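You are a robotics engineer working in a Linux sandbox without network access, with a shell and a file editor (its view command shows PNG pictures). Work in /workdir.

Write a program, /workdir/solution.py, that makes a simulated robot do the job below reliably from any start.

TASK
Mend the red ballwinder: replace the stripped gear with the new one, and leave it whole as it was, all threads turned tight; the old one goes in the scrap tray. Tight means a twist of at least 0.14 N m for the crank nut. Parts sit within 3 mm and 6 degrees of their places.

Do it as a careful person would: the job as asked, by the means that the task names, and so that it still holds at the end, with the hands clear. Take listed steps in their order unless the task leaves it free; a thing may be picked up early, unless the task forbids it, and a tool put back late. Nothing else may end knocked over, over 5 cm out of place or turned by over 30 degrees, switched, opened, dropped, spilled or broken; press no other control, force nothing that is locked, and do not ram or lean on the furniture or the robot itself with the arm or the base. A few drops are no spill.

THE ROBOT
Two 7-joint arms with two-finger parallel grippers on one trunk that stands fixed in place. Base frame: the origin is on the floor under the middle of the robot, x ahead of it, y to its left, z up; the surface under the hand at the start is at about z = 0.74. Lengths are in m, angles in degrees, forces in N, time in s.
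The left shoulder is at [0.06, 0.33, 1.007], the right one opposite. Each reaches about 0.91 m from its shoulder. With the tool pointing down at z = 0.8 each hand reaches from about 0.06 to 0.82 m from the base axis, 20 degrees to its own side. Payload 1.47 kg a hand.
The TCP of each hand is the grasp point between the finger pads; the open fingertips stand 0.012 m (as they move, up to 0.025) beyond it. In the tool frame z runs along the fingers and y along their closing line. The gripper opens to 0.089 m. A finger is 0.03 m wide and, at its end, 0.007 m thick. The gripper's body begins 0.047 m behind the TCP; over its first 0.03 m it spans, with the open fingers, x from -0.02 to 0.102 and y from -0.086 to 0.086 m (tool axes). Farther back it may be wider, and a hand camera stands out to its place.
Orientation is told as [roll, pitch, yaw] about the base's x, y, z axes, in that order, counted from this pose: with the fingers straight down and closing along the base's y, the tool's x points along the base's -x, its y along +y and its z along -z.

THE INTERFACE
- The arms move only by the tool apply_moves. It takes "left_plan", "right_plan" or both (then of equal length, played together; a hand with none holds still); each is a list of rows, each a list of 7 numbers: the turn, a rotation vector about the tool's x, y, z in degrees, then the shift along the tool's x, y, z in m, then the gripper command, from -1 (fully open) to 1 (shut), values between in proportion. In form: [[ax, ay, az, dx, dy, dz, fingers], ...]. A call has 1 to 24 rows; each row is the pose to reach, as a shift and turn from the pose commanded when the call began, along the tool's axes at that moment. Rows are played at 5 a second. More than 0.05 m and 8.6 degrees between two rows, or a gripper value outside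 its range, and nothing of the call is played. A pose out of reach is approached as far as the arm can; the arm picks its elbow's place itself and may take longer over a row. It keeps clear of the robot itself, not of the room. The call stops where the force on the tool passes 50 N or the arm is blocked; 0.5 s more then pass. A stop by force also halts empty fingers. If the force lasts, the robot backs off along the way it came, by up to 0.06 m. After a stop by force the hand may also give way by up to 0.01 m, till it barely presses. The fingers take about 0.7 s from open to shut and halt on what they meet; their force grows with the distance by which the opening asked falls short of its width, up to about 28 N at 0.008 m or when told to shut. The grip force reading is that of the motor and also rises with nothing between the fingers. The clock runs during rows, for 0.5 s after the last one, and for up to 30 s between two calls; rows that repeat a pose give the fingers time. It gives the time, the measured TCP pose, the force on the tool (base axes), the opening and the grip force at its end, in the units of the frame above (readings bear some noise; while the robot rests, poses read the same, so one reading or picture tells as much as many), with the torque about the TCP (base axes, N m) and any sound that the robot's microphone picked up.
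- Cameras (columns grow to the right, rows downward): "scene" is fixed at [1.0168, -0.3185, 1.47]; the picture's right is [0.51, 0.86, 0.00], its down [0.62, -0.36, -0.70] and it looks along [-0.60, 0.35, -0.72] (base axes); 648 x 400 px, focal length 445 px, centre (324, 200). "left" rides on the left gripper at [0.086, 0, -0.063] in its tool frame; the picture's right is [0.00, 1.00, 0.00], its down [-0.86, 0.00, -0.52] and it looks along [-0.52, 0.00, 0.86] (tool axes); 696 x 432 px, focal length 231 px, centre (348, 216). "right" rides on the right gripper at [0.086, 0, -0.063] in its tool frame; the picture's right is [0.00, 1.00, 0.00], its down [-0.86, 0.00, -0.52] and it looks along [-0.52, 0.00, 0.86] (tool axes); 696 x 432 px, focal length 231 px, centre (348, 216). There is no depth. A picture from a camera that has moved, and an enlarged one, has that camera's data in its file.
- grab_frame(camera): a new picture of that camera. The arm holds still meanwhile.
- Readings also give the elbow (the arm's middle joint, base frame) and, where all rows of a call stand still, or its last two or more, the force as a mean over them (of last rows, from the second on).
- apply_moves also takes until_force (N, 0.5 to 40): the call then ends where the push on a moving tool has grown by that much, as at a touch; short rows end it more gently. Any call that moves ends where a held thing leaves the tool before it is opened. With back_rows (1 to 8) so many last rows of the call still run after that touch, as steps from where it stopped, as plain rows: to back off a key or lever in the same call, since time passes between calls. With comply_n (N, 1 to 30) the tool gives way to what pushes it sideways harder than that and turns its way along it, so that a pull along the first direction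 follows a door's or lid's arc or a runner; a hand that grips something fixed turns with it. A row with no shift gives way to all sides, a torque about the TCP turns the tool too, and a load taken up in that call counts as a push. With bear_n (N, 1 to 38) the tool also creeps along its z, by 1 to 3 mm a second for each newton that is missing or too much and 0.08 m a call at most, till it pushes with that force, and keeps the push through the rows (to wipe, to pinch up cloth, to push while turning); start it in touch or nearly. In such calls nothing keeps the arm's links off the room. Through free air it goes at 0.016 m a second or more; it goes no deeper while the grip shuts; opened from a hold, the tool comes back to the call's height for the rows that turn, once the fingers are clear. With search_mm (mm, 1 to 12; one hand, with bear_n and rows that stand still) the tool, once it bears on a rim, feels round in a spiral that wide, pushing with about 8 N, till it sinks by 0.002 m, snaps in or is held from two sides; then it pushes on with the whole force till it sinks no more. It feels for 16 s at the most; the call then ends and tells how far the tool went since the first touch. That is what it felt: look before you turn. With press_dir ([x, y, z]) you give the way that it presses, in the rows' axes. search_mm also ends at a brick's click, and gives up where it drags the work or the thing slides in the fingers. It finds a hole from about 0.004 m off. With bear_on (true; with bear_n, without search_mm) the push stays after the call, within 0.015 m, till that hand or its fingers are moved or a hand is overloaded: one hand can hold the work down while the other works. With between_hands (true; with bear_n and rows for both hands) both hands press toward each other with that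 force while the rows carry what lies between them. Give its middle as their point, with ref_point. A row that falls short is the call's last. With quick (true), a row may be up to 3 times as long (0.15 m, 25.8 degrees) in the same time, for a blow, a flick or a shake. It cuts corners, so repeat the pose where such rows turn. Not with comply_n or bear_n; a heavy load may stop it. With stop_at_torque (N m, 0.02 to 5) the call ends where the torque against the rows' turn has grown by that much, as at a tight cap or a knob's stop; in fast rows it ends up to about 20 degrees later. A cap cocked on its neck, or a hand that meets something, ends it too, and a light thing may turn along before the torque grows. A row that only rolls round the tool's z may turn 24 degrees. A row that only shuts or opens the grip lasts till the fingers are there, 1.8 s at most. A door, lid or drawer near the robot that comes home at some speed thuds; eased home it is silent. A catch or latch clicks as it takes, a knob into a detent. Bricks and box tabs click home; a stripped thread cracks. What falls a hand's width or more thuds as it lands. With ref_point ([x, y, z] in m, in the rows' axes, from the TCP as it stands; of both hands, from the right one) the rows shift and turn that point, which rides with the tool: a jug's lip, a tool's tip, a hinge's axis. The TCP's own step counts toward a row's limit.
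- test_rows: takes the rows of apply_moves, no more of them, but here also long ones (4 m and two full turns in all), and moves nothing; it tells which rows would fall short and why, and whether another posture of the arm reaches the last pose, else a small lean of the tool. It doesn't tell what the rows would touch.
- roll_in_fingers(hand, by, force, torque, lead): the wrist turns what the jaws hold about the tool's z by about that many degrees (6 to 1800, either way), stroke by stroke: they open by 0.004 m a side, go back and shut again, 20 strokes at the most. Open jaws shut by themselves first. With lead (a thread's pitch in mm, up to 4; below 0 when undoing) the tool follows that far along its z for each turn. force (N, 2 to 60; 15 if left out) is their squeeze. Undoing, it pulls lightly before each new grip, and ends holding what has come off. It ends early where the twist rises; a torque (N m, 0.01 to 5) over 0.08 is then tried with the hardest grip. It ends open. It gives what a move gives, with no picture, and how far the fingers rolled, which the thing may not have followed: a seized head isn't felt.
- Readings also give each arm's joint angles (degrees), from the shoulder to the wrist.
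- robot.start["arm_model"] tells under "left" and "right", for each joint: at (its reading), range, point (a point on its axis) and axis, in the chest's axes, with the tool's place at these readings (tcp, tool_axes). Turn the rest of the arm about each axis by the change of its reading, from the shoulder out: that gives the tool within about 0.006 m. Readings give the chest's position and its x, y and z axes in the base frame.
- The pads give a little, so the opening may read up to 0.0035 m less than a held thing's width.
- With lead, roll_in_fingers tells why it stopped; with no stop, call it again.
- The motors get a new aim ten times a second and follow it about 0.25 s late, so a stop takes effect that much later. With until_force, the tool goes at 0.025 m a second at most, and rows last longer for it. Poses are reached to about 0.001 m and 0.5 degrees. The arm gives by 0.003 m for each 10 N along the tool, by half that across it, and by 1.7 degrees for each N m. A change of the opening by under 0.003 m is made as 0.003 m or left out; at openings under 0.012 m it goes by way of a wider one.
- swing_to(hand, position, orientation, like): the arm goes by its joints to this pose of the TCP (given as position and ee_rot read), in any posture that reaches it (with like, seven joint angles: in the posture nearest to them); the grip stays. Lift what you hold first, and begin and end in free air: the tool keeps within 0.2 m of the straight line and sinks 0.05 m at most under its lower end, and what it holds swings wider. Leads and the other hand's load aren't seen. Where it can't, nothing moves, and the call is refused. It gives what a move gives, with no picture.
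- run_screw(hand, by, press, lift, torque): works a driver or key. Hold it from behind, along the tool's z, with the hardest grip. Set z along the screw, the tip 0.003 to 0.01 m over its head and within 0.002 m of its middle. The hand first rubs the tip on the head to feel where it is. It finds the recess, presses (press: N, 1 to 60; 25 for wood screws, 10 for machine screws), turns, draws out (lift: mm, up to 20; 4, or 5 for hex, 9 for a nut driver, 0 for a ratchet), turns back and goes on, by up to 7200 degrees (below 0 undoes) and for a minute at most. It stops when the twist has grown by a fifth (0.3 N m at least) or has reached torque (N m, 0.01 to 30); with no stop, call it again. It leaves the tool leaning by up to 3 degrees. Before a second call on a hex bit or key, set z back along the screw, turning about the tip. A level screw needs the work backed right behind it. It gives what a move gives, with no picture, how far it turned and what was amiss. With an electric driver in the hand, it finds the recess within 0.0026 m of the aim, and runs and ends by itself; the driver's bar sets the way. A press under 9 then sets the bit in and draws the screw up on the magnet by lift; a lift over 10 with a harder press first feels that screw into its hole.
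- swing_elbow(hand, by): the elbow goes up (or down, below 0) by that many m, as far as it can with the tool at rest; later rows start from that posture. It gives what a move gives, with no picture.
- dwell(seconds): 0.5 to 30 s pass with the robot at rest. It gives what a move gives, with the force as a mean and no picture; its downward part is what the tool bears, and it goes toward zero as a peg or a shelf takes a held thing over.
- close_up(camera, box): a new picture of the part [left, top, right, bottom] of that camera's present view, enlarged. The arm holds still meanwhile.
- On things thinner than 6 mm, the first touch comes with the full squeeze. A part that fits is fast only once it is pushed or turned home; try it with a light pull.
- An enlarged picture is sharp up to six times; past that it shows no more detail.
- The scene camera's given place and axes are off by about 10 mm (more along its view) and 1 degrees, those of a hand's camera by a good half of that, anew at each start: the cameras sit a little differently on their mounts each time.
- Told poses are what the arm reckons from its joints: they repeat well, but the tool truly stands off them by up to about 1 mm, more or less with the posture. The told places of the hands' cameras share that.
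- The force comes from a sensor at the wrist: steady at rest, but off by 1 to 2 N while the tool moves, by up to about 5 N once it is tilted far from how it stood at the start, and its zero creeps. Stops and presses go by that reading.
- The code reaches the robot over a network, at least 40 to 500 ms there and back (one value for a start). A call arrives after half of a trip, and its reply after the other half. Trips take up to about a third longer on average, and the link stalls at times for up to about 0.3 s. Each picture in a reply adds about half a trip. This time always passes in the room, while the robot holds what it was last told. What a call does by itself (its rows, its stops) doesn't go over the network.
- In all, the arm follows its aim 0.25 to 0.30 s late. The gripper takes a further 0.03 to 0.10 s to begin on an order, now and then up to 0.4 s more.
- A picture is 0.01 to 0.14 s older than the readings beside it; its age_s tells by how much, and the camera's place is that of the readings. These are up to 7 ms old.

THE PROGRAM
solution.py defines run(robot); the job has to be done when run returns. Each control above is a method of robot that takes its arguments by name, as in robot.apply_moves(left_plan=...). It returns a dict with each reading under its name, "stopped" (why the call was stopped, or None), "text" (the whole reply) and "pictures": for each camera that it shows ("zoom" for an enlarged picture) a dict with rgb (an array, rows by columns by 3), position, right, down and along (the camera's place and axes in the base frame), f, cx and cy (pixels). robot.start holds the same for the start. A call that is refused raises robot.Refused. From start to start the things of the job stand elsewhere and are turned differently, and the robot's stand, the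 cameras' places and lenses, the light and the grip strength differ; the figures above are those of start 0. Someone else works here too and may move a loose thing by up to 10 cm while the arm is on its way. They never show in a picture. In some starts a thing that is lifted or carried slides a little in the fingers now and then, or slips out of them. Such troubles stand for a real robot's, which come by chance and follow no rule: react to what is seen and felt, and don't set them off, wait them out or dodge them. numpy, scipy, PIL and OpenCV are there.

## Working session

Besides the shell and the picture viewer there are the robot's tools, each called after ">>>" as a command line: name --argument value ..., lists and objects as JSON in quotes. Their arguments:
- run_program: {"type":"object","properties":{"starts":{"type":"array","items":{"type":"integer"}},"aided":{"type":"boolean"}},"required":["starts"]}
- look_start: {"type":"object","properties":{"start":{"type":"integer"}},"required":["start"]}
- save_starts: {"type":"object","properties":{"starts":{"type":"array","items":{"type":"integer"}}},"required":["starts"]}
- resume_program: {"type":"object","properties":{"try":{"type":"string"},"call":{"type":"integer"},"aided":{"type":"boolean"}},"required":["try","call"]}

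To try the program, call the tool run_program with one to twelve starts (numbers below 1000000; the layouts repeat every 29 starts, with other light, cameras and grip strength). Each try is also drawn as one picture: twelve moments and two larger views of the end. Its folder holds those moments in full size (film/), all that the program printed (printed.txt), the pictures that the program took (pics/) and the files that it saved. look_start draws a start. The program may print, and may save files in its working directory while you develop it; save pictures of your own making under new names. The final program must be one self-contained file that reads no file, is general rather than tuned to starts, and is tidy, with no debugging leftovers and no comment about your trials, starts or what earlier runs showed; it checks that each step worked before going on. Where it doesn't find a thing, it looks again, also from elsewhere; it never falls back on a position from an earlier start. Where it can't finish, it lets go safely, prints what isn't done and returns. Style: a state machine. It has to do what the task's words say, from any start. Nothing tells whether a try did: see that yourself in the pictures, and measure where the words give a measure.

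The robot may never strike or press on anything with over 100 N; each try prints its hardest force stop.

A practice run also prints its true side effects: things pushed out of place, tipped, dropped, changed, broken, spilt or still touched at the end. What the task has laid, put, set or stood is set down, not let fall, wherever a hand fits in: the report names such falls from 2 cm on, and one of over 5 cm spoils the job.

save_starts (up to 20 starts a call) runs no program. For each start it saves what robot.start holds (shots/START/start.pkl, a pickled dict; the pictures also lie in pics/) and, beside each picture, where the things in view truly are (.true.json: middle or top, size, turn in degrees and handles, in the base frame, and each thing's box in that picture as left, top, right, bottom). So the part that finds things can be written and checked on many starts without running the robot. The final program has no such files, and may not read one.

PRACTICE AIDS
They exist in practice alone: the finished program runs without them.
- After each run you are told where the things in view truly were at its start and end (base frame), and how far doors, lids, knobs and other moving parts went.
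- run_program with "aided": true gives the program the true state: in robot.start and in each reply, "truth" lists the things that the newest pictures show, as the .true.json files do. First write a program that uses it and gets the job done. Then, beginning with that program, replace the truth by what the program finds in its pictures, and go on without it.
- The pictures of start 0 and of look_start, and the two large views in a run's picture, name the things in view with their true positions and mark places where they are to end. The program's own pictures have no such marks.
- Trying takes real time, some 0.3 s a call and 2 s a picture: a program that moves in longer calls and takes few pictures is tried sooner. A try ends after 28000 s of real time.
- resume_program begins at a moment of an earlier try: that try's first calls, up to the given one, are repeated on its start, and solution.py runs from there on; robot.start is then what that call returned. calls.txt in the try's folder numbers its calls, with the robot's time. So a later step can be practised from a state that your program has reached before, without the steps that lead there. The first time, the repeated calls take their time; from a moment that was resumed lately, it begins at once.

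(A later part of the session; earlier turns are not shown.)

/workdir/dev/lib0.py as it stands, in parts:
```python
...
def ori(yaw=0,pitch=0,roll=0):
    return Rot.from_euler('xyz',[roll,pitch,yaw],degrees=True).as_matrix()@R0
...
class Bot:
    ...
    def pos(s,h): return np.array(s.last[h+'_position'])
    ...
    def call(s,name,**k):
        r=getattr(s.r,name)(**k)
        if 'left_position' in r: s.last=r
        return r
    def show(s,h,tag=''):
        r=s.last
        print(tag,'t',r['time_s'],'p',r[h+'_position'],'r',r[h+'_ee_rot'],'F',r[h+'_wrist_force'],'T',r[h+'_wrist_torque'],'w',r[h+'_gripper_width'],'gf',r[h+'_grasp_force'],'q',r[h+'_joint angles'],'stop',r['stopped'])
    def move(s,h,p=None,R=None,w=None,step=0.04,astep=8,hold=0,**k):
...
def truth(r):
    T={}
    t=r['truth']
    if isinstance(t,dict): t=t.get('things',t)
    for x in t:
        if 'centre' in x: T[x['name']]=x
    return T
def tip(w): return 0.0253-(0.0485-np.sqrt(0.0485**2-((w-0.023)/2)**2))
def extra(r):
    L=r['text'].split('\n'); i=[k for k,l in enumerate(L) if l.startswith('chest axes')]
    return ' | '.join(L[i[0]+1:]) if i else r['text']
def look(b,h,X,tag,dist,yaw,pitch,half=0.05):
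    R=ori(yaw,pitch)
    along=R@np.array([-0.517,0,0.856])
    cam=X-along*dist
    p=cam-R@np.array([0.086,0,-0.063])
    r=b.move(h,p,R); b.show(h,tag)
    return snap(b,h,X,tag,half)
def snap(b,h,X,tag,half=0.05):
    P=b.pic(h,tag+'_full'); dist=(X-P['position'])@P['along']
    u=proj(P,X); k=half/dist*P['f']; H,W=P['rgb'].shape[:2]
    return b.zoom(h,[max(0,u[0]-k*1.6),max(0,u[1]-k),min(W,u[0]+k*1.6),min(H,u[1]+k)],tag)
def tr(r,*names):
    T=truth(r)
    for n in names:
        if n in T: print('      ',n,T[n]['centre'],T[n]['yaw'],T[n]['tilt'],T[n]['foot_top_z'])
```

View /tmp/m1.png

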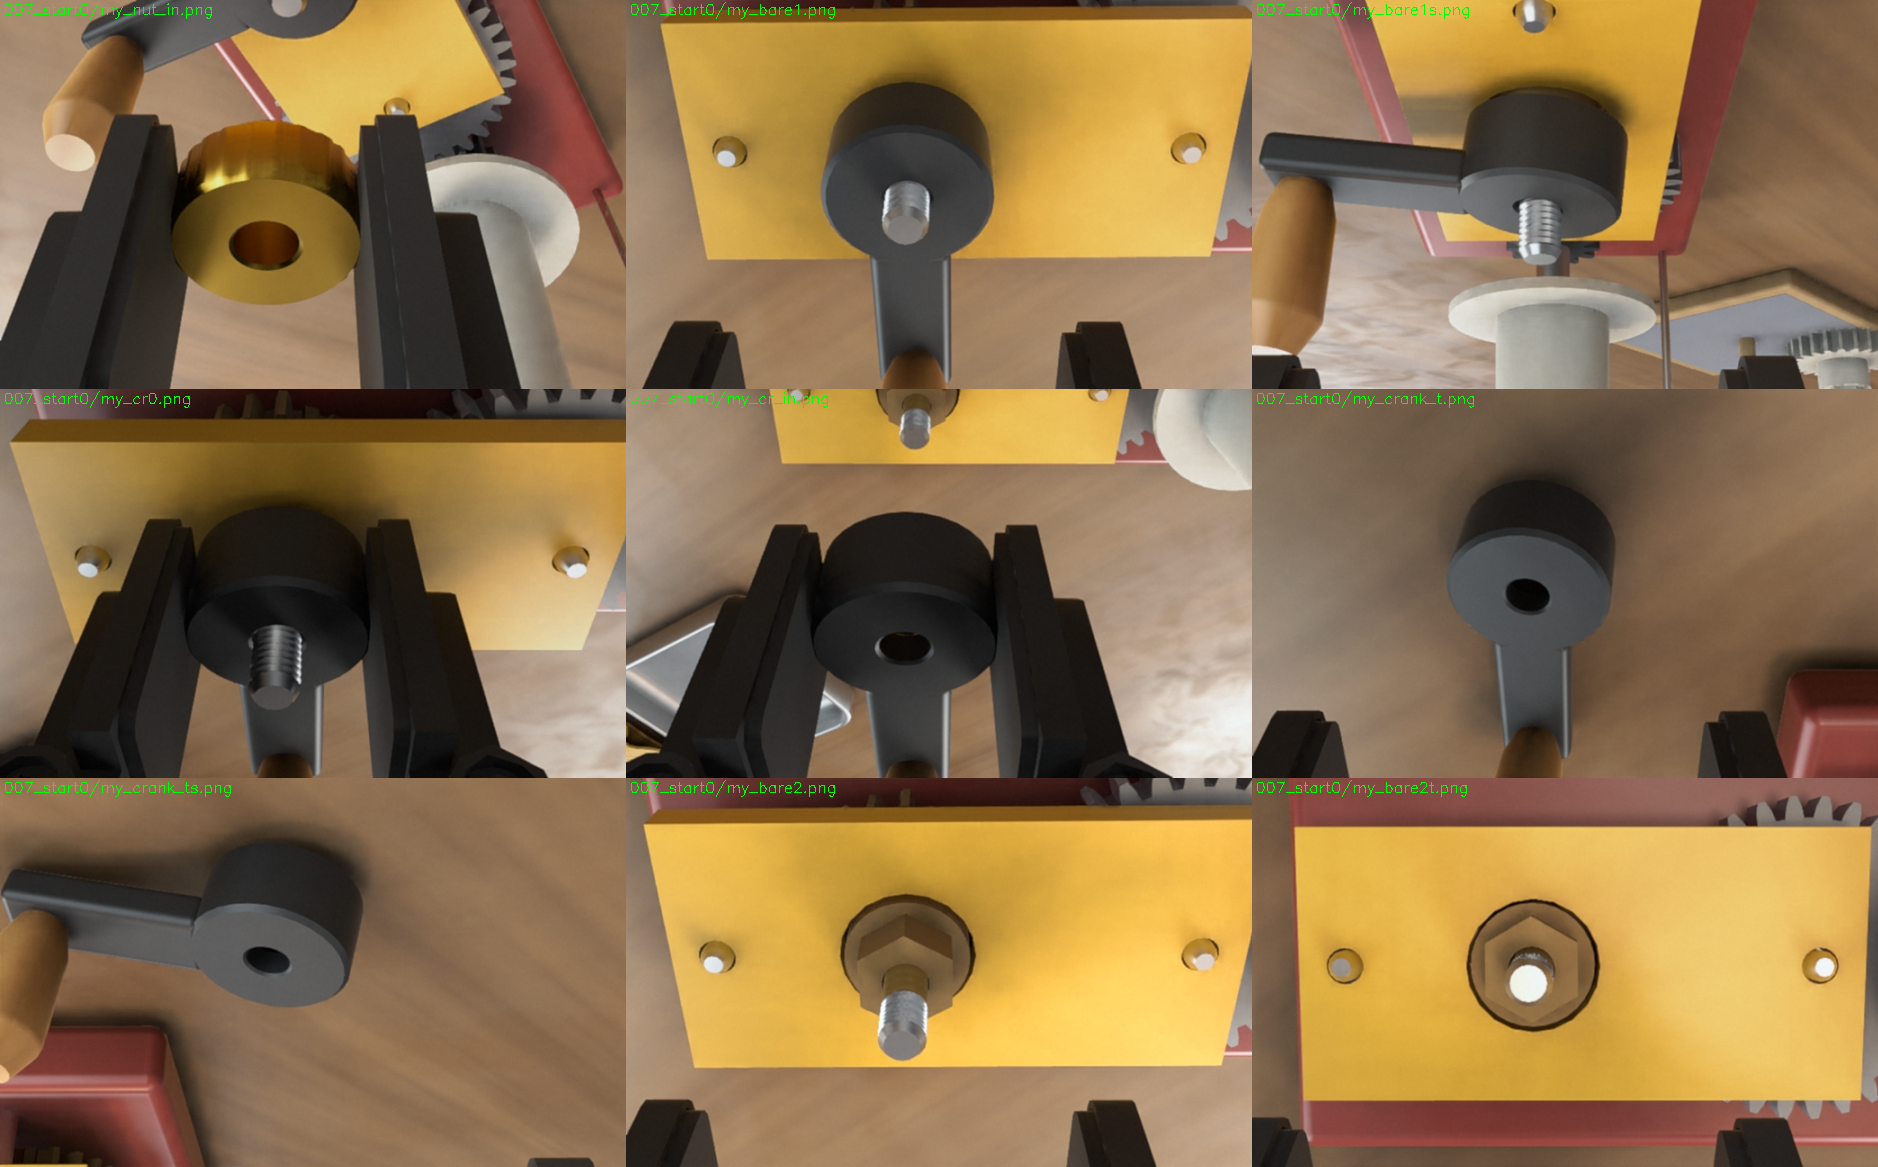

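View /tmp/m.png

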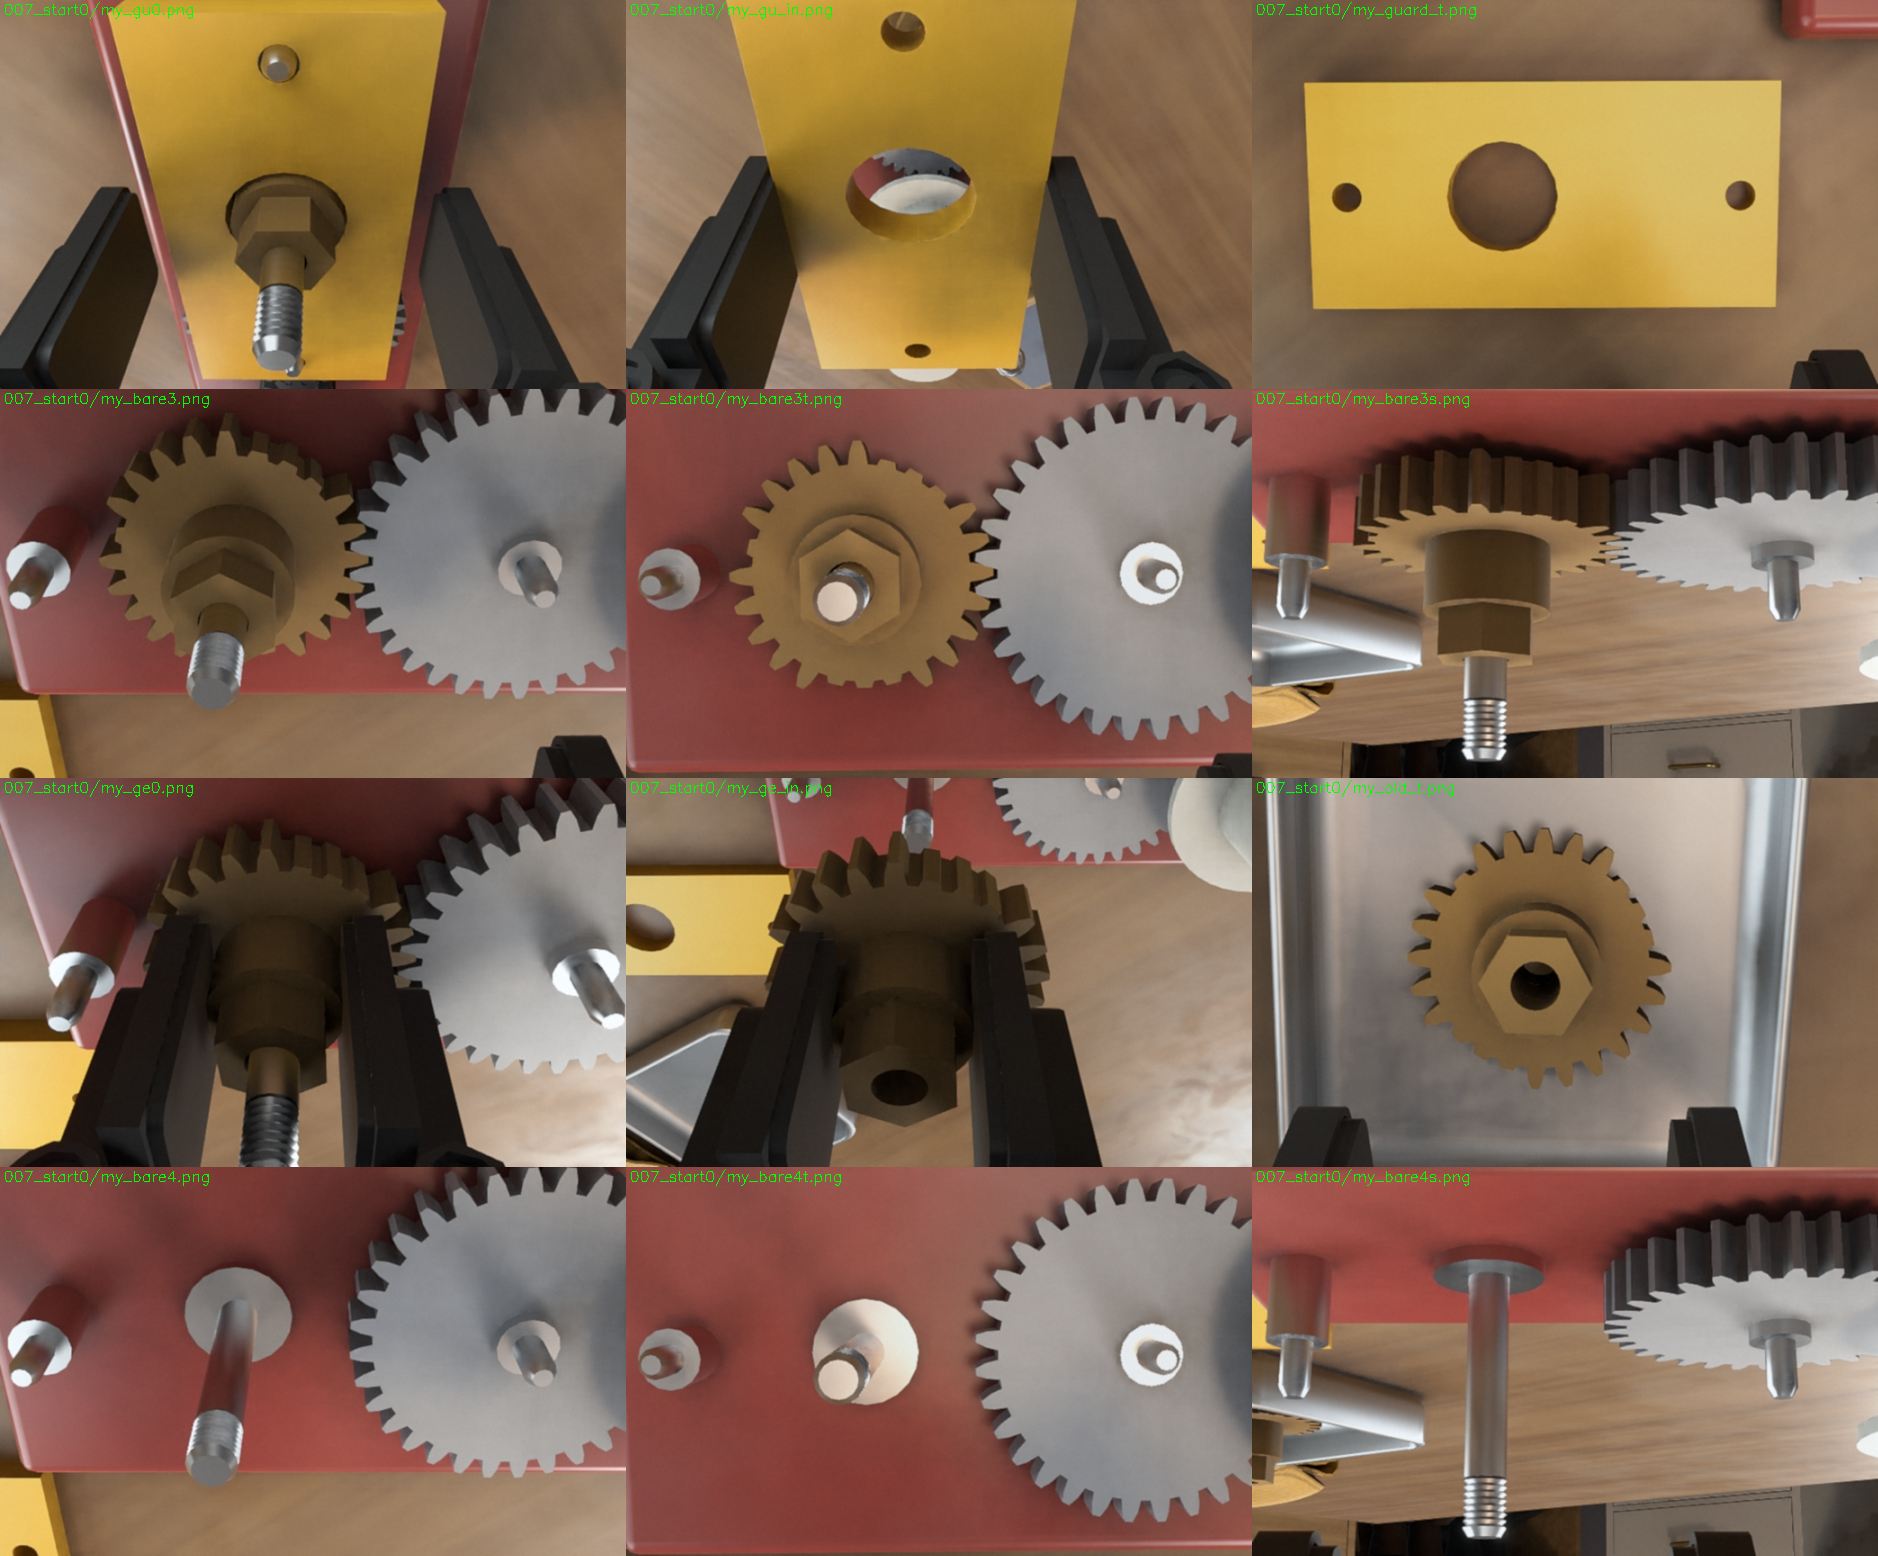

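```bash
cd /workdir; cat > dev/e5.py <<'E'
def run(robot):
    b=Bot(robot); h='right'
    S=np.array([0.5467,-0.082,0.0]); yaw=55
    def at(xy,z): return np.array([xy[0],xy[1],z])
    def st(tag,*n):
        b.show(h,tag); print('   ',extra(b.last)); r=robot.grab_frame(camera=h); tr(r,*n); return truth(r)
    b.move(h,[0.4,-0.35,0.95],ori())
    h='left'
    N=[0.601,0.236]
    # gear yaw -50 = 10 mod 60 ; tool yaw 10 -> final tool yaw -5 (55-60)
    b.move(h,at(N,0.88),ori(10),w=0.036)
    b.move(h,at(N,0.7605+tip(0.024)),step=0.01); st('at','new gear')
    b.move(h,w=0,hold=3); T=st('grip','new gear')
    b.move(h,at(N,0.89)); T=st('lift','new gear')
    snap(b,h,b.pos(h)-[0,0,0.025],'ng_in',0.04)
    b.move(h,at(S,0.89),ori(-5))
    b.move(h,at(S,0.858),ori(-5)); st('over','new gear')
    snap(b,h,b.pos(h)-[0,0,0.025],'ng_over',0.04)
    b.move(h,at(S,0.795),ori(-5),until_force=6,step=0.003); st('down','new gear','ballwinder base')
    snap(b,h,b.pos(h)-[0,0,0.025],'ng_down',0.04)
    b.move(h,w=0.036,hold=3); b.move(h,at(S,0.89)); st('up','new gear')
    look(b,h,at(S,0.78),'ng_set',0.16,-35,0,0.04)
    b.move(h,[0.4,0.35,0.95],ori())
    h='right'
    P3=[0.55,-0.22]; R2=ori(yaw)
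    G=S+0.0095*np.array([np.cos(np.radians(yaw)),np.sin(np.radians(yaw)),0])
    b.move(h,at(P3,0.89),R2,w=0.066)
    b.move(h,at(P3,0.7415+tip(0.054)),R2,step=0.02)
    b.move(h,w=0,hold=3); st('grip','gear guard')
    b.move(h,at(P3,0.89)); b.move(h,at(G,0.89),R2); b.move(h,at(G,0.85),R2); st('over','gear guard')
    b.move(h,at(G,0.795),R2,until_force=6,step=0.003); st('down','gear guard','ballwinder base')
    b.move(h,w=0.066,hold=3); b.move(h,at(G,0.89)); st('up','gear guard')
    R=ori(yaw-90)
    # crank: tilt 13
    u=np.array([np.cos(np.radians(yaw-90)),np.sin(np.radians(yaw-90)),0])
    hub=np.array([0.42,-0.13,0])+0.003*u
    b.move(h,at(hub,0.89),R,w=0.046)
    Rg=ori(yaw-90,7)
    b.move(h,at(hub,0.752)-Rg[:,2]*0.016,Rg,step=0.02); st('at','ballwinder crank')
    b.move(h,w=0,hold=3); st('grip','ballwinder crank')
    b.move(h,at(hub,0.89)); st('lift','ballwinder crank')
    Rp=ori(yaw-90,-6)
    b.move(h,at(S,0.89),Rp); 
    b.move(h,at(S,0.825)-Rp[:,2]*0.016,Rp); st('over','ballwinder crank')
    snap(b,h,b.pos(h)-[0,0,0.02],'cr_over',0.04)
    b.move(h,at(S,0.79)-Rp[:,2]*0.016,Rp,until_force=6,step=0.003); st('down','ballwinder crank','new gear')
    snap(b,h,b.pos(h)-[0,0,0.02],'cr_down',0.04)
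    b.move(h,w=0.046,hold=3); b.move(h,at(S,0.89),R); st('up','ballwinder crank')
    P1=[0.45,-0.25]
    b.move(h,at(P1,0.89),R,w=0.04)
    b.move(h,at(P1,0.7445+tip(0.026)),R,step=0.02)
    b.move(h,w=0,hold=3); st('grip','crank nut')
    b.move(h,at(P1,0.89)); b.move(h,at(S,0.89),R); b.move(h,at(S,0.85),R); st('over','crank nut')
    b.move(h,at(S,0.83),R,until_force=4,step=0.002); st('down','crank nut','ballwinder crank')
    snap(b,h,b.pos(h)-[0,0,0.02],'nut_down',0.04)
    for i in range(8):
        r=b.call('roll_in_fingers',hand=h,by=720,force=20,lead=1.25,torque=0.25); st('roll','crank nut','ballwinder base','ballwinder crank')
        if r['stopped']: break
    b.move(h,at(S,0.89))
    look(b,h,at(S,0.8),'end',0.2,yaw,-30,0.04)
E
cat dev/lib0.py dev/e5.py > solution.py
```

```text
(no output)
```

>>> resume_program --try "007_start0" --call 117 --aided true

```text
start 0: the program ran to its end; ended at 814 s after 90 calls; force stops 0; side effects: baller nut is still touched; picture: runs/008_start0/film.png
truly, at the start (base frame, m): ballwinder base middle [0.572, -0.045, 0.798], turned 55.0 degrees; new gear middle [0.601, 0.236, 0.765], turned -50.0 degrees; gear guard middle [0.552, -0.074, 0.78], turned 55.0 degrees; ballwinder crank middle [0.562, -0.092, 0.81], turned 55.0 degrees; crank nut middle [0.547, -0.082, 0.81], turned 55.0 degrees; scrap tray top [0.648, -0.279, 0.744], turned 88.0 degrees; scrap tray middle [0.648, -0.279, 0.75], turned 88.0 degrees; small yellow t-shirt middle [0.678, -0.47, 0.751], its own corners (two of the hem, then the upper outer ends) [[0.644, -0.363, 0.754], [0.72, -0.359, 0.748], [0.743, -0.436, 0.749], [0.611, -0.444, 0.751]], the middle of its top edge [0.667, -0.359, 0.75], 27% lying open
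truly, at the end (base frame, m): ballwinder base middle [0.572, -0.045, 0.798], turned 55.0 degrees; new gear middle [0.547, -0.083, 0.812], turned -105.0 degrees; gear guard middle [0.55, -0.22, 0.744], turned 55.0 degrees; ballwinder crank middle [0.553, -0.107, 0.839], turned 14.0 degrees; crank nut middle [0.515, -0.126, 0.861], turned 131.0 degrees; stripped gear middle [0.547, -0.082, 0.779], turned 54.0 degrees; scrap tray top [0.648, -0.279, 0.744], turned 88.0 degrees; scrap tray middle [0.648, -0.279, 0.75], turned 88.0 degrees; repair board middle [0.635, 0.203, 0.751], turned 96.0 degrees; small yellow t-shirt middle [0.678, -0.47, 0.751], its own corners (two of the hem, then the upper outer ends) [[0.644, -0.363, 0.754], [0.72, -0.359, 0.748], [0.743, -0.436, 0.749], [0.611, -0.444, 0.751]], the middle of its top edge [0.667, -0.359, 0.75], 27% lying open
 stop None
    fingers rolled: 720.0 | strokes: 5
       crank nut [0.547, -0.084, 0.841] -142.0 0 [0.834, 0.849]
       ballwinder base [0.572, -0.045, 0.798] 55.0 0 [0.74, 0.856]
       ballwinder crank [0.552, -0.1, 0.842] 16.0 0 [0.818, 0.867]
roll t 612.9 p [0.5458, -0.0838, 0.8599] r [1.1, -1.0, 142.4] F [0.3, 0.3, 0.9] T [-0.02, 0.04, 0.0] w 0.038 gf 0.0 q [151.8, -44.5, -111.7, 103.5, -44.6, 66.3, 93.1] stop None
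    fingers rolled: 720.0 | strokes: 5
       crank nut [0.547, -0.085, 0.841] -142.0 0 [0.834, 0.849]
       ballwinder base [0.572, -0.045, 0.798] 55.0 0 [0.74, 0.856]
       ballwinder crank [0.553, -0.1, 0.842] 17.0 0 [0.818, 0.867]
roll t 662.2 p [0.5456, -0.0846, 0.8612] r [1.2, -1.2, 141.8] F [0.5, 0.2, 0.5] T [0.0, 0.07, -0.01] w 0.0384 gf 0.0 q [151.8, -44.3, -111.7, 103.4, -44.2, 66.5, 93.4] stop None
    fingers rolled: 720.0 | strokes: 5
       crank nut [0.546, -0.085, 0.841] -142.0 0 [0.834, 0.849]
       ballwinder base [0.572, -0.045, 0.798] 55.0 0 [0.74, 0.856]
       ballwinder crank [0.553, -0.1, 0.842] 17.0 0 [0.818, 0.867]
roll t 711.8 p [0.5453, -0.0833, 0.8617] r [1.4, -1.9, 141.6] F [0.4, 0.0, 0.4] T [0.02, 0.04, 0.0] w 0.0384 gf 0.1 q [152.2, -44.2, -112.3, 102.9, -43.0, 66.6, 92.8] stop None
    fingers rolled: 720.0 | strokes: 5
       crank nut [0.545, -0.084, 0.841] -142.0 0 [0.834, 0.849]
       ballwinder base [0.572, -0.045, 0.798] 55.0 0 [0.74, 0.856]
       ballwinder crank [0.553, -0.1, 0.842] 17.0 0 [0.818, 0.867]
roll t 760.8 p [0.5465, -0.0829, 0.8626] r [1.3, -2.2, 141.8] F [0.1, 0.3, 0.2] T [-0.02, 0.01, 0.0] w 0.0384 gf 0.0 q [152.1, -44.8, -111.8, 102.4, -43.3, 67.1, 92.6] stop None
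    fingers rolled: 720.0 | strokes: 5
       crank nut [0.545, -0.083, 0.841] -143.0 0 [0.834, 0.849]
       ballwinder base [0.572, -0.045, 0.798] 55.0 0 [0.74, 0.856]
       ballwinder crank [0.553, -0.1, 0.842] 16.0 0 [0.818, 0.867]
roll t 809.7 p [0.5465, -0.0831, 0.865] r [1.3, -2.7, 141.3] F [0.5, -0.1, 0.1] T [0.03, 0.08, 0.0] w 0.0384 gf 0.1 q [151.8, -44.9, -111.5, 102.1, -42.8, 67.5, 92.6] stop None
    fingers rolled: 720.0 | strokes: 5
       crank nut [0.545, -0.082, 0.841] -143.0 0 [0.834, 0.849]
       ballwinder base [0.572, -0.045, 0.798] 55.0 0 [0.74, 0.856]
       ballwinder crank [0.552, -0.1, 0.842] 16.0 0 [0.818, 0.867]
end t 813.9 p [0.5061, -0.1382, 0.8854] r [-0.1, -29.7, 54.9] F [0.1, -0.3, -0.3] T [0.02, 0.06, 0.0] w 0.0252 gf 27.9 q [105.9, -23.9, -89.5, 143.5, -16.9, 14.3, 152.3] stop None
```

```bash
cd /workdir; head -3 runs/007_start0/calls.txt; tail -3 runs/007_start0/calls.txt; sed -n 117p runs/007_start0/calls.txt; cat runs/008_start0/printed.txt | sed 's/ q \[[^]]*\]//' | cut -c1-170 | grep -v '^ *$' | head -24
```

```text
1 2.2 s apply_moves
2 4.1 s apply_moves
3 5.8 s apply_moves
157 387.8 s grab_frame
158 388.1 s close_up
159 390.1 s apply_moves
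117 344.9 s grab_frame
at t 353.4 p [0.6013, 0.2357, 0.7852] r [-0.1, 0.1, 9.8] F [0.5, 0.2, -0.1] T [-0.02, 0.07, -0.01] w 0.036 gf 0.1 stop None
       new gear [0.601, 0.236, 0.765] -50.0 0 [0.749, 0.781]
grip t 355.6 p [0.6012, 0.2358, 0.7855] r [-0.1, 0.1, 9.8] F [0.7, 0.5, 0.0] T [-0.05, 0.09, -0.01] w 0.0232 gf 27.5 stop None
       new gear [0.601, 0.236, 0.765] -50.0 0 [0.749, 0.781]
lift t 357.1 p [0.6004, 0.2363, 0.8895] r [0.0, 0.2, 9.8] F [0.5, 0.5, -0.6] T [-0.07, 0.07, -0.01] w 0.0232 gf 27.8 stop None
       new gear [0.601, 0.236, 0.87] -51.0 0 [0.853, 0.886]
over t 362.2 p [0.5474, -0.0826, 0.8586] r [0.1, 0.2, -4.8] F [0.8, 0.5, -0.5] T [-0.08, 0.11, -0.01] w 0.0232 gf 27.6 stop None
       new gear [0.547, -0.082, 0.838] -65.0 0 [0.822, 0.854]
down t 366.1 p [0.5472, -0.0817, 0.8312] r [0.0, 0.2, -4.8] F [0.4, 0.4, 0.1] T [-0.05, 0.06, -0.01] w 0.0232 gf 28.4 stop stopped in row 12 (left hand): the force on the
    stopped in row 12 (left hand): the force on the tool changed by as much as was asked; the commanded pose now lies on the row's line, as far along as the tool got
       new gear [0.547, -0.082, 0.811] -65.0 0 [0.795, 0.827]
       ballwinder base [0.572, -0.045, 0.798] 55.0 0 [0.74, 0.856]
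up t 370.4 p [0.5462, -0.0816, 0.8887] r [0.1, 0.2, -4.8] F [0.5, 0.5, -0.6] T [-0.06, 0.07, -0.01] w 0.036 gf 0.1 stop None
       new gear [0.547, -0.082, 0.811] -66.0 0 [0.795, 0.827]
ng_set t 372.3 p [0.5498, -0.0846, 0.8549] r [0.2, -0.3, -35.1] F [0.7, 0.4, -0.6] T [-0.05, 0.09, -0.01] w 0.036 gf 0.0 stop None
grip t 383.8 p [0.5501, -0.222, 0.7818] r [0.1, -0.1, 54.5] F [0.6, 0.1, 0.3] T [0.0, 0.1, 0.0] w 0.0 gf 22.6 stop None
       gear guard [0.55, -0.22, 0.744] 55.0 0 [0.74, 0.748]
over t 388.7 p [0.5529, -0.0739, 0.8513] r [0.1, -0.1, 54.9] F [0.0, -0.5, 4.8] T [-0.12, 0.1, 0.0] w 0.0 gf 22.4 stop None
       gear guard [0.55, -0.22, 0.744] 55.0 0 [0.74, 0.748]
down t 390.2 p [0.5529, -0.0739, 0.8513] r [0.2, 0.0, 54.9] F [-0.1, 0.1, 1.2] T [-0.02, 0.07, -0.01] w 0.0 gf 22.0 stop stopped in row 3 (right hand): the force on the t
    stopped in row 3 (right hand): the force on the tool changed by as much as was asked; the commanded pose now lies on the row's line, as far along as the tool got
       gear guard [0.55, -0.22, 0.744] 55.0 0 [0.74, 0.748]
       ballwinder base [0.572, -0.045, 0.798] 55.0 0 [0.74, 0.856]
up t 393.5 p [0.5522, -0.0747, 0.8906] r [0.1, 0.0, 54.9] F [0.6, 0.0, 0.3] T [0.0, 0.09, -0.01] w 0.0656 gf 0.0 stop None
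```

```bash
cd /workdir; python3 - <<'E'
s=open('dev/e5.py').read()
s=s.replace("b.move(h,at(P3,0.89),R2,w=0.066)","b.move(h,at(P3,0.89),R2,w=0.066); st('above')").replace("R2,step=0.02)\n","R2,step=0.02); st('at')\n").replace("for i in range(8)","for i in range(5)")
open('dev/e5.py','w').write(s)
E
cat dev/lib0.py dev/e5.py > solution.py
```

```text
(no output)
```

>>> resume_program --try "007_start0" --call 159 --aided true

```text
start 0: the program ran to its end; ended at 625 s after 82 calls; force stops 0; side effects: none; picture: runs/009_start0/film.png
truly, at the start (base frame, m): ballwinder base middle [0.572, -0.045, 0.798], turned 55.0 degrees; new gear middle [0.601, 0.236, 0.765], turned -50.0 degrees; gear guard middle [0.552, -0.074, 0.78], turned 55.0 degrees; ballwinder crank middle [0.562, -0.092, 0.81], turned 55.0 degrees; crank nut middle [0.547, -0.082, 0.81], turned 55.0 degrees; scrap tray top [0.648, -0.279, 0.744], turned 88.0 degrees; scrap tray middle [0.648, -0.279, 0.75], turned 88.0 degrees; small yellow t-shirt middle [0.678, -0.47, 0.751], its own corners (two of the hem, then the upper outer ends) [[0.644, -0.363, 0.754], [0.72, -0.359, 0.748], [0.743, -0.436, 0.749], [0.611, -0.444, 0.751]], the middle of its top edge [0.667, -0.359, 0.75], 27% lying open
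truly, at the end (base frame, m): ballwinder base middle [0.555, -0.059, 0.798], turned 50.0 degrees; new gear middle [0.608, -0.112, 0.756], turned -149.0 degrees; gear guard middle [0.55, -0.22, 0.744], turned 55.0 degrees; ballwinder crank middle [0.544, -0.101, 0.787], turned 70.0 degrees; crank nut middle [0.526, -0.094, 0.81], turned -146.0 degrees; stripped gear middle [0.648, -0.278, 0.76], turned 58.0 degrees; scrap tray top [0.648, -0.279, 0.744], turned 88.0 degrees; scrap tray middle [0.648, -0.279, 0.75], turned 88.0 degrees; repair board middle [0.635, 0.203, 0.751], turned 96.0 degrees; small yellow t-shirt middle [0.678, -0.47, 0.751], its own corners (two of the hem, then the upper outer ends) [[0.644, -0.363, 0.754], [0.72, -0.359, 0.748], [0.743, -0.436, 0.749], [0.611, -0.444, 0.751]], the middle of its top edge [0.667, -0.359, 0.75], 27% lying open
80.8] stop None
    
       crank nut [0.45, -0.251, 0.748] -140.0 0 [0.74, 0.755]
over t 467.4 p [0.5459, -0.082, 0.8493] r [0.2, 0.1, -34.6] F [0.4, 0.4, -0.1] T [-0.06, 0.06, -0.02] w 0.0252 gf 28.6 q [145.9, -77.4, -86.4, 102.7, -76.8, 90.4, -76.4] stop None
    
       crank nut [0.546, -0.081, 0.828] -140.0 0 [0.82, 0.835]
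down t 469.7 p [0.5463, -0.0818, 0.8394] r [0.1, 0.1, -35.1] F [0.8, 0.1, 0.6] T [-0.05, 0.15, -0.02] w 0.0252 gf 28.0 q [146.0, -77.8, -87.5, 102.9, -77.5, 89.5, -75.8] stop stopped in row 7 (right hand): the force on the tool changed by as much as was asked; the commanded pose now lies on the row's line, as far along as the tool got
    stopped in row 7 (right hand): the force on the tool changed by as much as was asked; the commanded pose now lies on the row's line, as far along as the tool got
       crank nut [0.547, -0.082, 0.818] -140.0 0 [0.81, 0.825]
       ballwinder crank [0.563, -0.093, 0.787] 56.0 8 [0.757, 0.816]
roll t 511.2 p [0.5464, -0.0818, 0.8368] r [0.3, 0.7, 144.6] F [0.4, 0.3, 0.5] T [-0.03, 0.06, -0.01] w 0.0384 gf 0.0 q [151.6, -47.8, -111.4, 105.4, -50.8, 64.3, 94.8] stop None
    fingers rolled: 720.0 | strokes: 5
       crank nut [0.547, -0.082, 0.815] -141.0 0 [0.808, 0.823]
       ballwinder base [0.572, -0.045, 0.798] 55.0 0 [0.74, 0.856]
       ballwinder crank [0.563, -0.093, 0.786] 57.0 8 [0.757, 0.816]
roll t 560.6 p [0.5466, -0.0814, 0.8336] r [1.0, 0.7, 144.7] F [0.3, 0.4, 0.5] T [-0.04, 0.04, 0.0] w 0.0384 gf 0.0 q [152.9, -47.5, -112.8, 104.7, -50.2, 64.5, 94.4] stop None
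    fingers rolled: 720.0 | strokes: 5
       crank nut [0.546, -0.082, 0.813] -141.0 0 [0.805, 0.82]
       ballwinder base [0.572, -0.045, 0.798] 55.0 0 [0.74, 0.856]
       ballwinder crank [0.563, -0.093, 0.786] 57.0 8 [0.757, 0.816]
roll t 618.8 p [0.5465, -0.0816, 0.83] r [1.3, -0.3, -156.5] F [0.5, 0.0, 0.5] T [0.02, 0.07, 0.0] w 0.0384 gf 0.0 q [149.8, -55.2, -105.9, 104.3, -58.6, 70.1, 39.6] stop the twist at the wrist rose to the torque asked for
    fingers rolled: 678.0 | strokes: 6 | stopped: the twist at the wrist rose to the torque asked for
       crank nut [0.547, -0.082, 0.81] -141.0 0 [0.803, 0.818]
       ballwinder base [0.572, -0.045, 0.798] 55.0 0 [0.74, 0.856]
       ballwinder crank [0.563, -0.093, 0.786] 57.0 8 [0.757, 0.816]
end t 624.8 p [0.5068, -0.1382, 0.8849] r [0.3, -30.0, 54.7] F [0.4, 0.3, -0.1] T [-0.03, 0.1, -0.01] w 0.0 gf 20.7 q [106.3, -24.5, -90.1, 143.4, -16.8, 14.2, 152.0] stop None
```

```bash
cd /workdir; cat runs/009_start0/printed.txt | cut -c1-220 | grep -v '^ *$'
```

```text
at t 398.3 p [0.5996, 0.2357, 0.7849] r [-0.1, 0.0, 9.9] F [0.5, 0.4, -0.6] T [-0.05, 0.07, 0.0] w 0.036 gf 0.0 q [31.2, 31.2, -23.1, 109.3, 17.5, 42.9, -172.0] stop None
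       new gear [0.601, 0.236, 0.765] -50.0 0 [0.749, 0.781]
grip t 400.3 p [0.5998, 0.2359, 0.7854] r [-0.1, 0.0, 9.9] F [0.9, 0.4, -0.2] T [-0.04, 0.09, -0.01] w 0.0232 gf 27.9 q [31.2, 31.2, -23.2, 109.3, 17.5, 42.9, -172.0] stop None
       new gear [0.601, 0.236, 0.765] -50.0 0 [0.749, 0.781]
lift t 401.8 p [0.6013, 0.2363, 0.8903] r [-0.1, 0.1, 9.9] F [0.5, 0.6, -0.5] T [-0.08, 0.08, -0.02] w 0.0232 gf 27.6 q [32.0, 21.2, -25.0, 104.7, 10.7, 56.5, -167.6] stop None
       new gear [0.603, 0.236, 0.87] -50.0 0 [0.854, 0.886]
over t 406.9 p [0.547, -0.0819, 0.8586] r [0.2, 0.2, -4.9] F [0.2, 0.3, -0.2] T [-0.04, 0.03, -0.02] w 0.0232 gf 27.6 q [49.6, 39.8, -13.1, 79.4, 9.4, 62.2, -149.9] stop None
       new gear [0.548, -0.082, 0.838] -65.0 0 [0.822, 0.854]
down t 409.7 p [0.5472, -0.0827, 0.8499] r [0.0, 0.0, -4.9] F [0.3, 0.4, 0.0] T [-0.05, 0.05, -0.01] w 0.0232 gf 27.9 q [50.8, 40.4, -14.6, 80.1, 10.8, 60.9, -150.6] stop stopped in row 6 (left hand): the force on the to
    stopped in row 6 (left hand): the force on the tool changed by as much as was asked; the commanded pose now lies on the row's line, as far along as the tool got
       new gear [0.549, -0.083, 0.829] -66.0 2 [0.812, 0.846]
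       ballwinder base [0.572, -0.045, 0.798] 55.0 0 [0.74, 0.856]
up t 414.0 p [0.5471, -0.081, 0.8886] r [0.0, 0.0, -4.9] F [0.7, 0.6, 0.2] T [-0.09, 0.11, -0.01] w 0.036 gf 0.1 q [50.3, 37.8, -14.4, 77.8, 9.6, 65.6, -150.0] stop None
       new gear [0.617, -0.108, 0.758] -150.0 123 [0.722, 0.793]
ng_set t 415.9 p [0.5491, -0.0844, 0.854] r [0.2, 0.1, -35.3] F [0.2, 0.1, -0.2] T [0.0, 0.0, -0.01] w 0.036 gf 0.0 q [41.1, 39.9, -1.0, 78.9, 0.5, 61.4, -175.2] stop None
above t 422.6 p [0.5499, -0.2201, 0.8895] r [0.0, 0.0, 54.9] F [0.3, 0.2, 0.3] T [-0.03, 0.07, -0.01] w 0.066 gf 0.0 q [128.7, -89.4, -71.5, 110.0, -83.0, 107.1, -175.2] stop None
at t 424.8 p [0.55, -0.2221, 0.7999] r [0.1, 0.2, 54.5] F [0.6, -0.2, 0.3] T [0.03, 0.09, 0.0] w 0.066 gf 0.0 q [124.9, -89.4, -84.6, 114.1, -87.1, 94.8, -175.4] stop None
grip t 428.1 p [0.55, -0.2221, 0.7998] r [0.1, 0.1, 54.5] F [0.5, 0.0, 0.4] T [0.01, 0.07, 0.01] w 0.0 gf 20.8 q [124.9, -89.4, -84.6, 114.1, -87.1, 94.8, -175.4] stop None
       gear guard [0.55, -0.22, 0.744] 55.0 0 [0.74, 0.748]
over t 432.0 p [0.5524, -0.0738, 0.8511] r [-0.3, 0.1, 55.0] F [0.0, 0.7, 0.9] T [-0.07, 0.01, 0.0] w 0.0 gf 20.7 q [148.9, -83.4, -82.0, 99.8, -82.3, 96.9, -165.3] stop None
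       gear guard [0.55, -0.22, 0.744] 55.0 0 [0.74, 0.748]
down t 434.3 p [0.5521, -0.0741, 0.8379] r [-0.1, 0.1, 55.0] F [0.6, 0.3, 1.1] T [0.01, 0.11, 0.0] w 0.0 gf 21.1 q [148.7, -85.1, -82.6, 100.4, -83.9, 96.4, -165.2] stop stopped in row 7 (right hand): the force on the to
    stopped in row 7 (right hand): the force on the tool changed by as much as was asked; the commanded pose now lies on the row's line, as far along as the tool got
       gear guard [0.55, -0.22, 0.744] 55.0 0 [0.74, 0.748]
       ballwinder base [0.572, -0.045, 0.798] 55.0 0 [0.74, 0.856]
up t 437.8 p [0.5517, -0.0741, 0.8898] r [-0.2, 0.1, 55.0] F [0.5, 0.2, 0.4] T [-0.01, 0.08, 0.0] w 0.066 gf 0.1 q [149.6, -80.5, -78.9, 97.7, -79.1, 99.7, -165.8] stop None
       gear guard [0.55, -0.22, 0.744] 55.0 0 [0.74, 0.748]
at t 443.2 p [0.4239, -0.1337, 0.7679] r [-0.1, 7.2, -35.4] F [0.8, 0.0, 0.4] T [-0.01, 0.12, 0.01] w 0.046 gf 0.1 q [125.4, -87.0, -90.6, 130.7, -81.5, 85.1, -69.1] stop None
       ballwinder crank [0.438, -0.145, 0.764] 55.0 13 [0.731, 0.796]
grip t 445.1 p [0.4234, -0.1334, 0.7679] r [-0.2, 6.9, -35.1] F [0.5, 0.2, 0.5] T [-0.02, 0.07, 0.01] w 0.032 gf 27.5 q [125.6, -86.9, -90.6, 130.7, -81.5, 85.1, -69.2] stop None
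       ballwinder crank [0.438, -0.145, 0.764] 55.0 13 [0.731, 0.796]
lift t 446.9 p [0.423, -0.1318, 0.8907] r [-0.2, 6.9, -35.1] F [0.4, 0.1, 0.2] T [0.0, 0.07, 0.0] w 0.032 gf 27.6 q [126.9, -80.9, -74.1, 126.2, -66.6, 94.9, -68.9] stop None
       ballwinder crank [0.438, -0.143, 0.886] 54.0 13 [0.854, 0.918]
over t 449.7 p [0.5451, -0.0803, 0.8411] r [0.3, -5.9, -35.0] F [0.3, 0.5, 0.4] T [-0.06, 0.07, -0.02] w 0.032 gf 27.3 q [146.4, -75.9, -87.8, 106.0, -81.6, 89.7, -72.6] stop None
       ballwinder crank [0.56, -0.092, 0.841] 56.0 7 [0.814, 0.868]
down t 453.4 p [0.5454, -0.0809, 0.8183] r [0.3, -5.9, -35.0] F [0.5, -0.1, 0.8] T [-0.01, 0.1, -0.02] w 0.032 gf 27.3 q [146.4, -77.8, -89.7, 106.7, -83.9, 88.3, -72.0] stop stopped in row 11 (right hand): the force on 
    stopped in row 11 (right hand): the force on the tool changed by as much as was asked; the commanded pose now lies on the row's line, as far along as the tool got
       ballwinder crank [0.56, -0.093, 0.818] 56.0 7 [0.791, 0.845]
       new gear [0.608, -0.112, 0.756] -149.0 123 [0.723, 0.79]
up t 456.9 p [0.5463, -0.0814, 0.8898] r [0.0, -0.3, -34.9] F [0.2, 0.0, 0.3] T [0.02, 0.05, -0.01] w 0.0456 gf 0.1 q [146.8, -75.1, -82.6, 100.2, -74.2, 94.5, -76.6] stop None
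       ballwinder crank [0.563, -0.093, 0.814] 56.0 11 [0.783, 0.845]
grip t 462.8 p [0.45, -0.2506, 0.7693] r [-0.2, 0.1, -35.1] F [0.5, 0.3, 0.5] T [-0.03, 0.09, 0.0] w 0.0252 gf 28.5 q [107.6, -86.6, -89.4, 136.6, -87.1, 88.1, -80.8] stop None
       crank nut [0.45, -0.251, 0.748] -140.0 0 [0.74, 0.755]
over t 467.4 p [0.5459, -0.082, 0.8493] r [0.2, 0.1, -34.6] F [0.4, 0.4, -0.1] T [-0.06, 0.06, -0.02] w 0.0252 gf 28.6 q [145.9, -77.4, -86.4, 102.7, -76.8, 90.4, -76.4] stop None
       crank nut [0.546, -0.081, 0.828] -140.0 0 [0.82, 0.835]
down t 469.7 p [0.5463, -0.0818, 0.8394] r [0.1, 0.1, -35.1] F [0.8, 0.1, 0.6] T [-0.05, 0.15, -0.02] w 0.0252 gf 28.0 q [146.0, -77.8, -87.5, 102.9, -77.5, 89.5, -75.8] stop stopped in row 7 (right hand): the force on t
    stopped in row 7 (right hand): the force on the tool changed by as much as was asked; the commanded pose now lies on the row's line, as far along as the tool got
       crank nut [0.547, -0.082, 0.818] -140.0 0 [0.81, 0.825]
       ballwinder crank [0.563, -0.093, 0.787] 56.0 8 [0.757, 0.816]
roll t 511.2 p [0.5464, -0.0818, 0.8368] r [0.3, 0.7, 144.6] F [0.4, 0.3, 0.5] T [-0.03, 0.06, -0.01] w 0.0384 gf 0.0 q [151.6, -47.8, -111.4, 105.4, -50.8, 64.3, 94.8] stop None
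    fingers rolled: 720.0 | strokes: 5
       crank nut [0.547, -0.082, 0.815] -141.0 0 [0.808, 0.823]
       ballwinder base [0.572, -0.045, 0.798] 55.0 0 [0.74, 0.856]
       ballwinder crank [0.563, -0.093, 0.786] 57.0 8 [0.757, 0.816]
roll t 560.6 p [0.5466, -0.0814, 0.8336] r [1.0, 0.7, 144.7] F [0.3, 0.4, 0.5] T [-0.04, 0.04, 0.0] w 0.0384 gf 0.0 q [152.9, -47.5, -112.8, 104.7, -50.2, 64.5, 94.4] stop None
    fingers rolled: 720.0 | strokes: 5
       crank nut [0.546, -0.082, 0.813] -141.0 0 [0.805, 0.82]
       ballwinder base [0.572, -0.045, 0.798] 55.0 0 [0.74, 0.856]
       ballwinder crank [0.563, -0.093, 0.786] 57.0 8 [0.757, 0.816]
roll t 618.8 p [0.5465, -0.0816, 0.83] r [1.3, -0.3, -156.5] F [0.5, 0.0, 0.5] T [0.02, 0.07, 0.0] w 0.0384 gf 0.0 q [149.8, -55.2, -105.9, 104.3, -58.6, 70.1, 39.6] stop the twist at the wrist rose to the torque asked f
    fingers rolled: 678.0 | strokes: 6 | stopped: the twist at the wrist rose to the torque asked for
       crank nut [0.547, -0.082, 0.81] -141.0 0 [0.803, 0.818]
       ballwinder base [0.572, -0.045, 0.798] 55.0 0 [0.74, 0.856]
       ballwinder crank [0.563, -0.093, 0.786] 57.0 8 [0.757, 0.816]
end t 624.8 p [0.5068, -0.1382, 0.8849] r [0.3, -30.0, 54.7] F [0.4, 0.3, -0.1] T [-0.03, 0.1, -0.01] w 0.0 gf 20.7 q [106.3, -24.5, -90.1, 143.4, -16.8, 14.2, 152.0] stop None
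```

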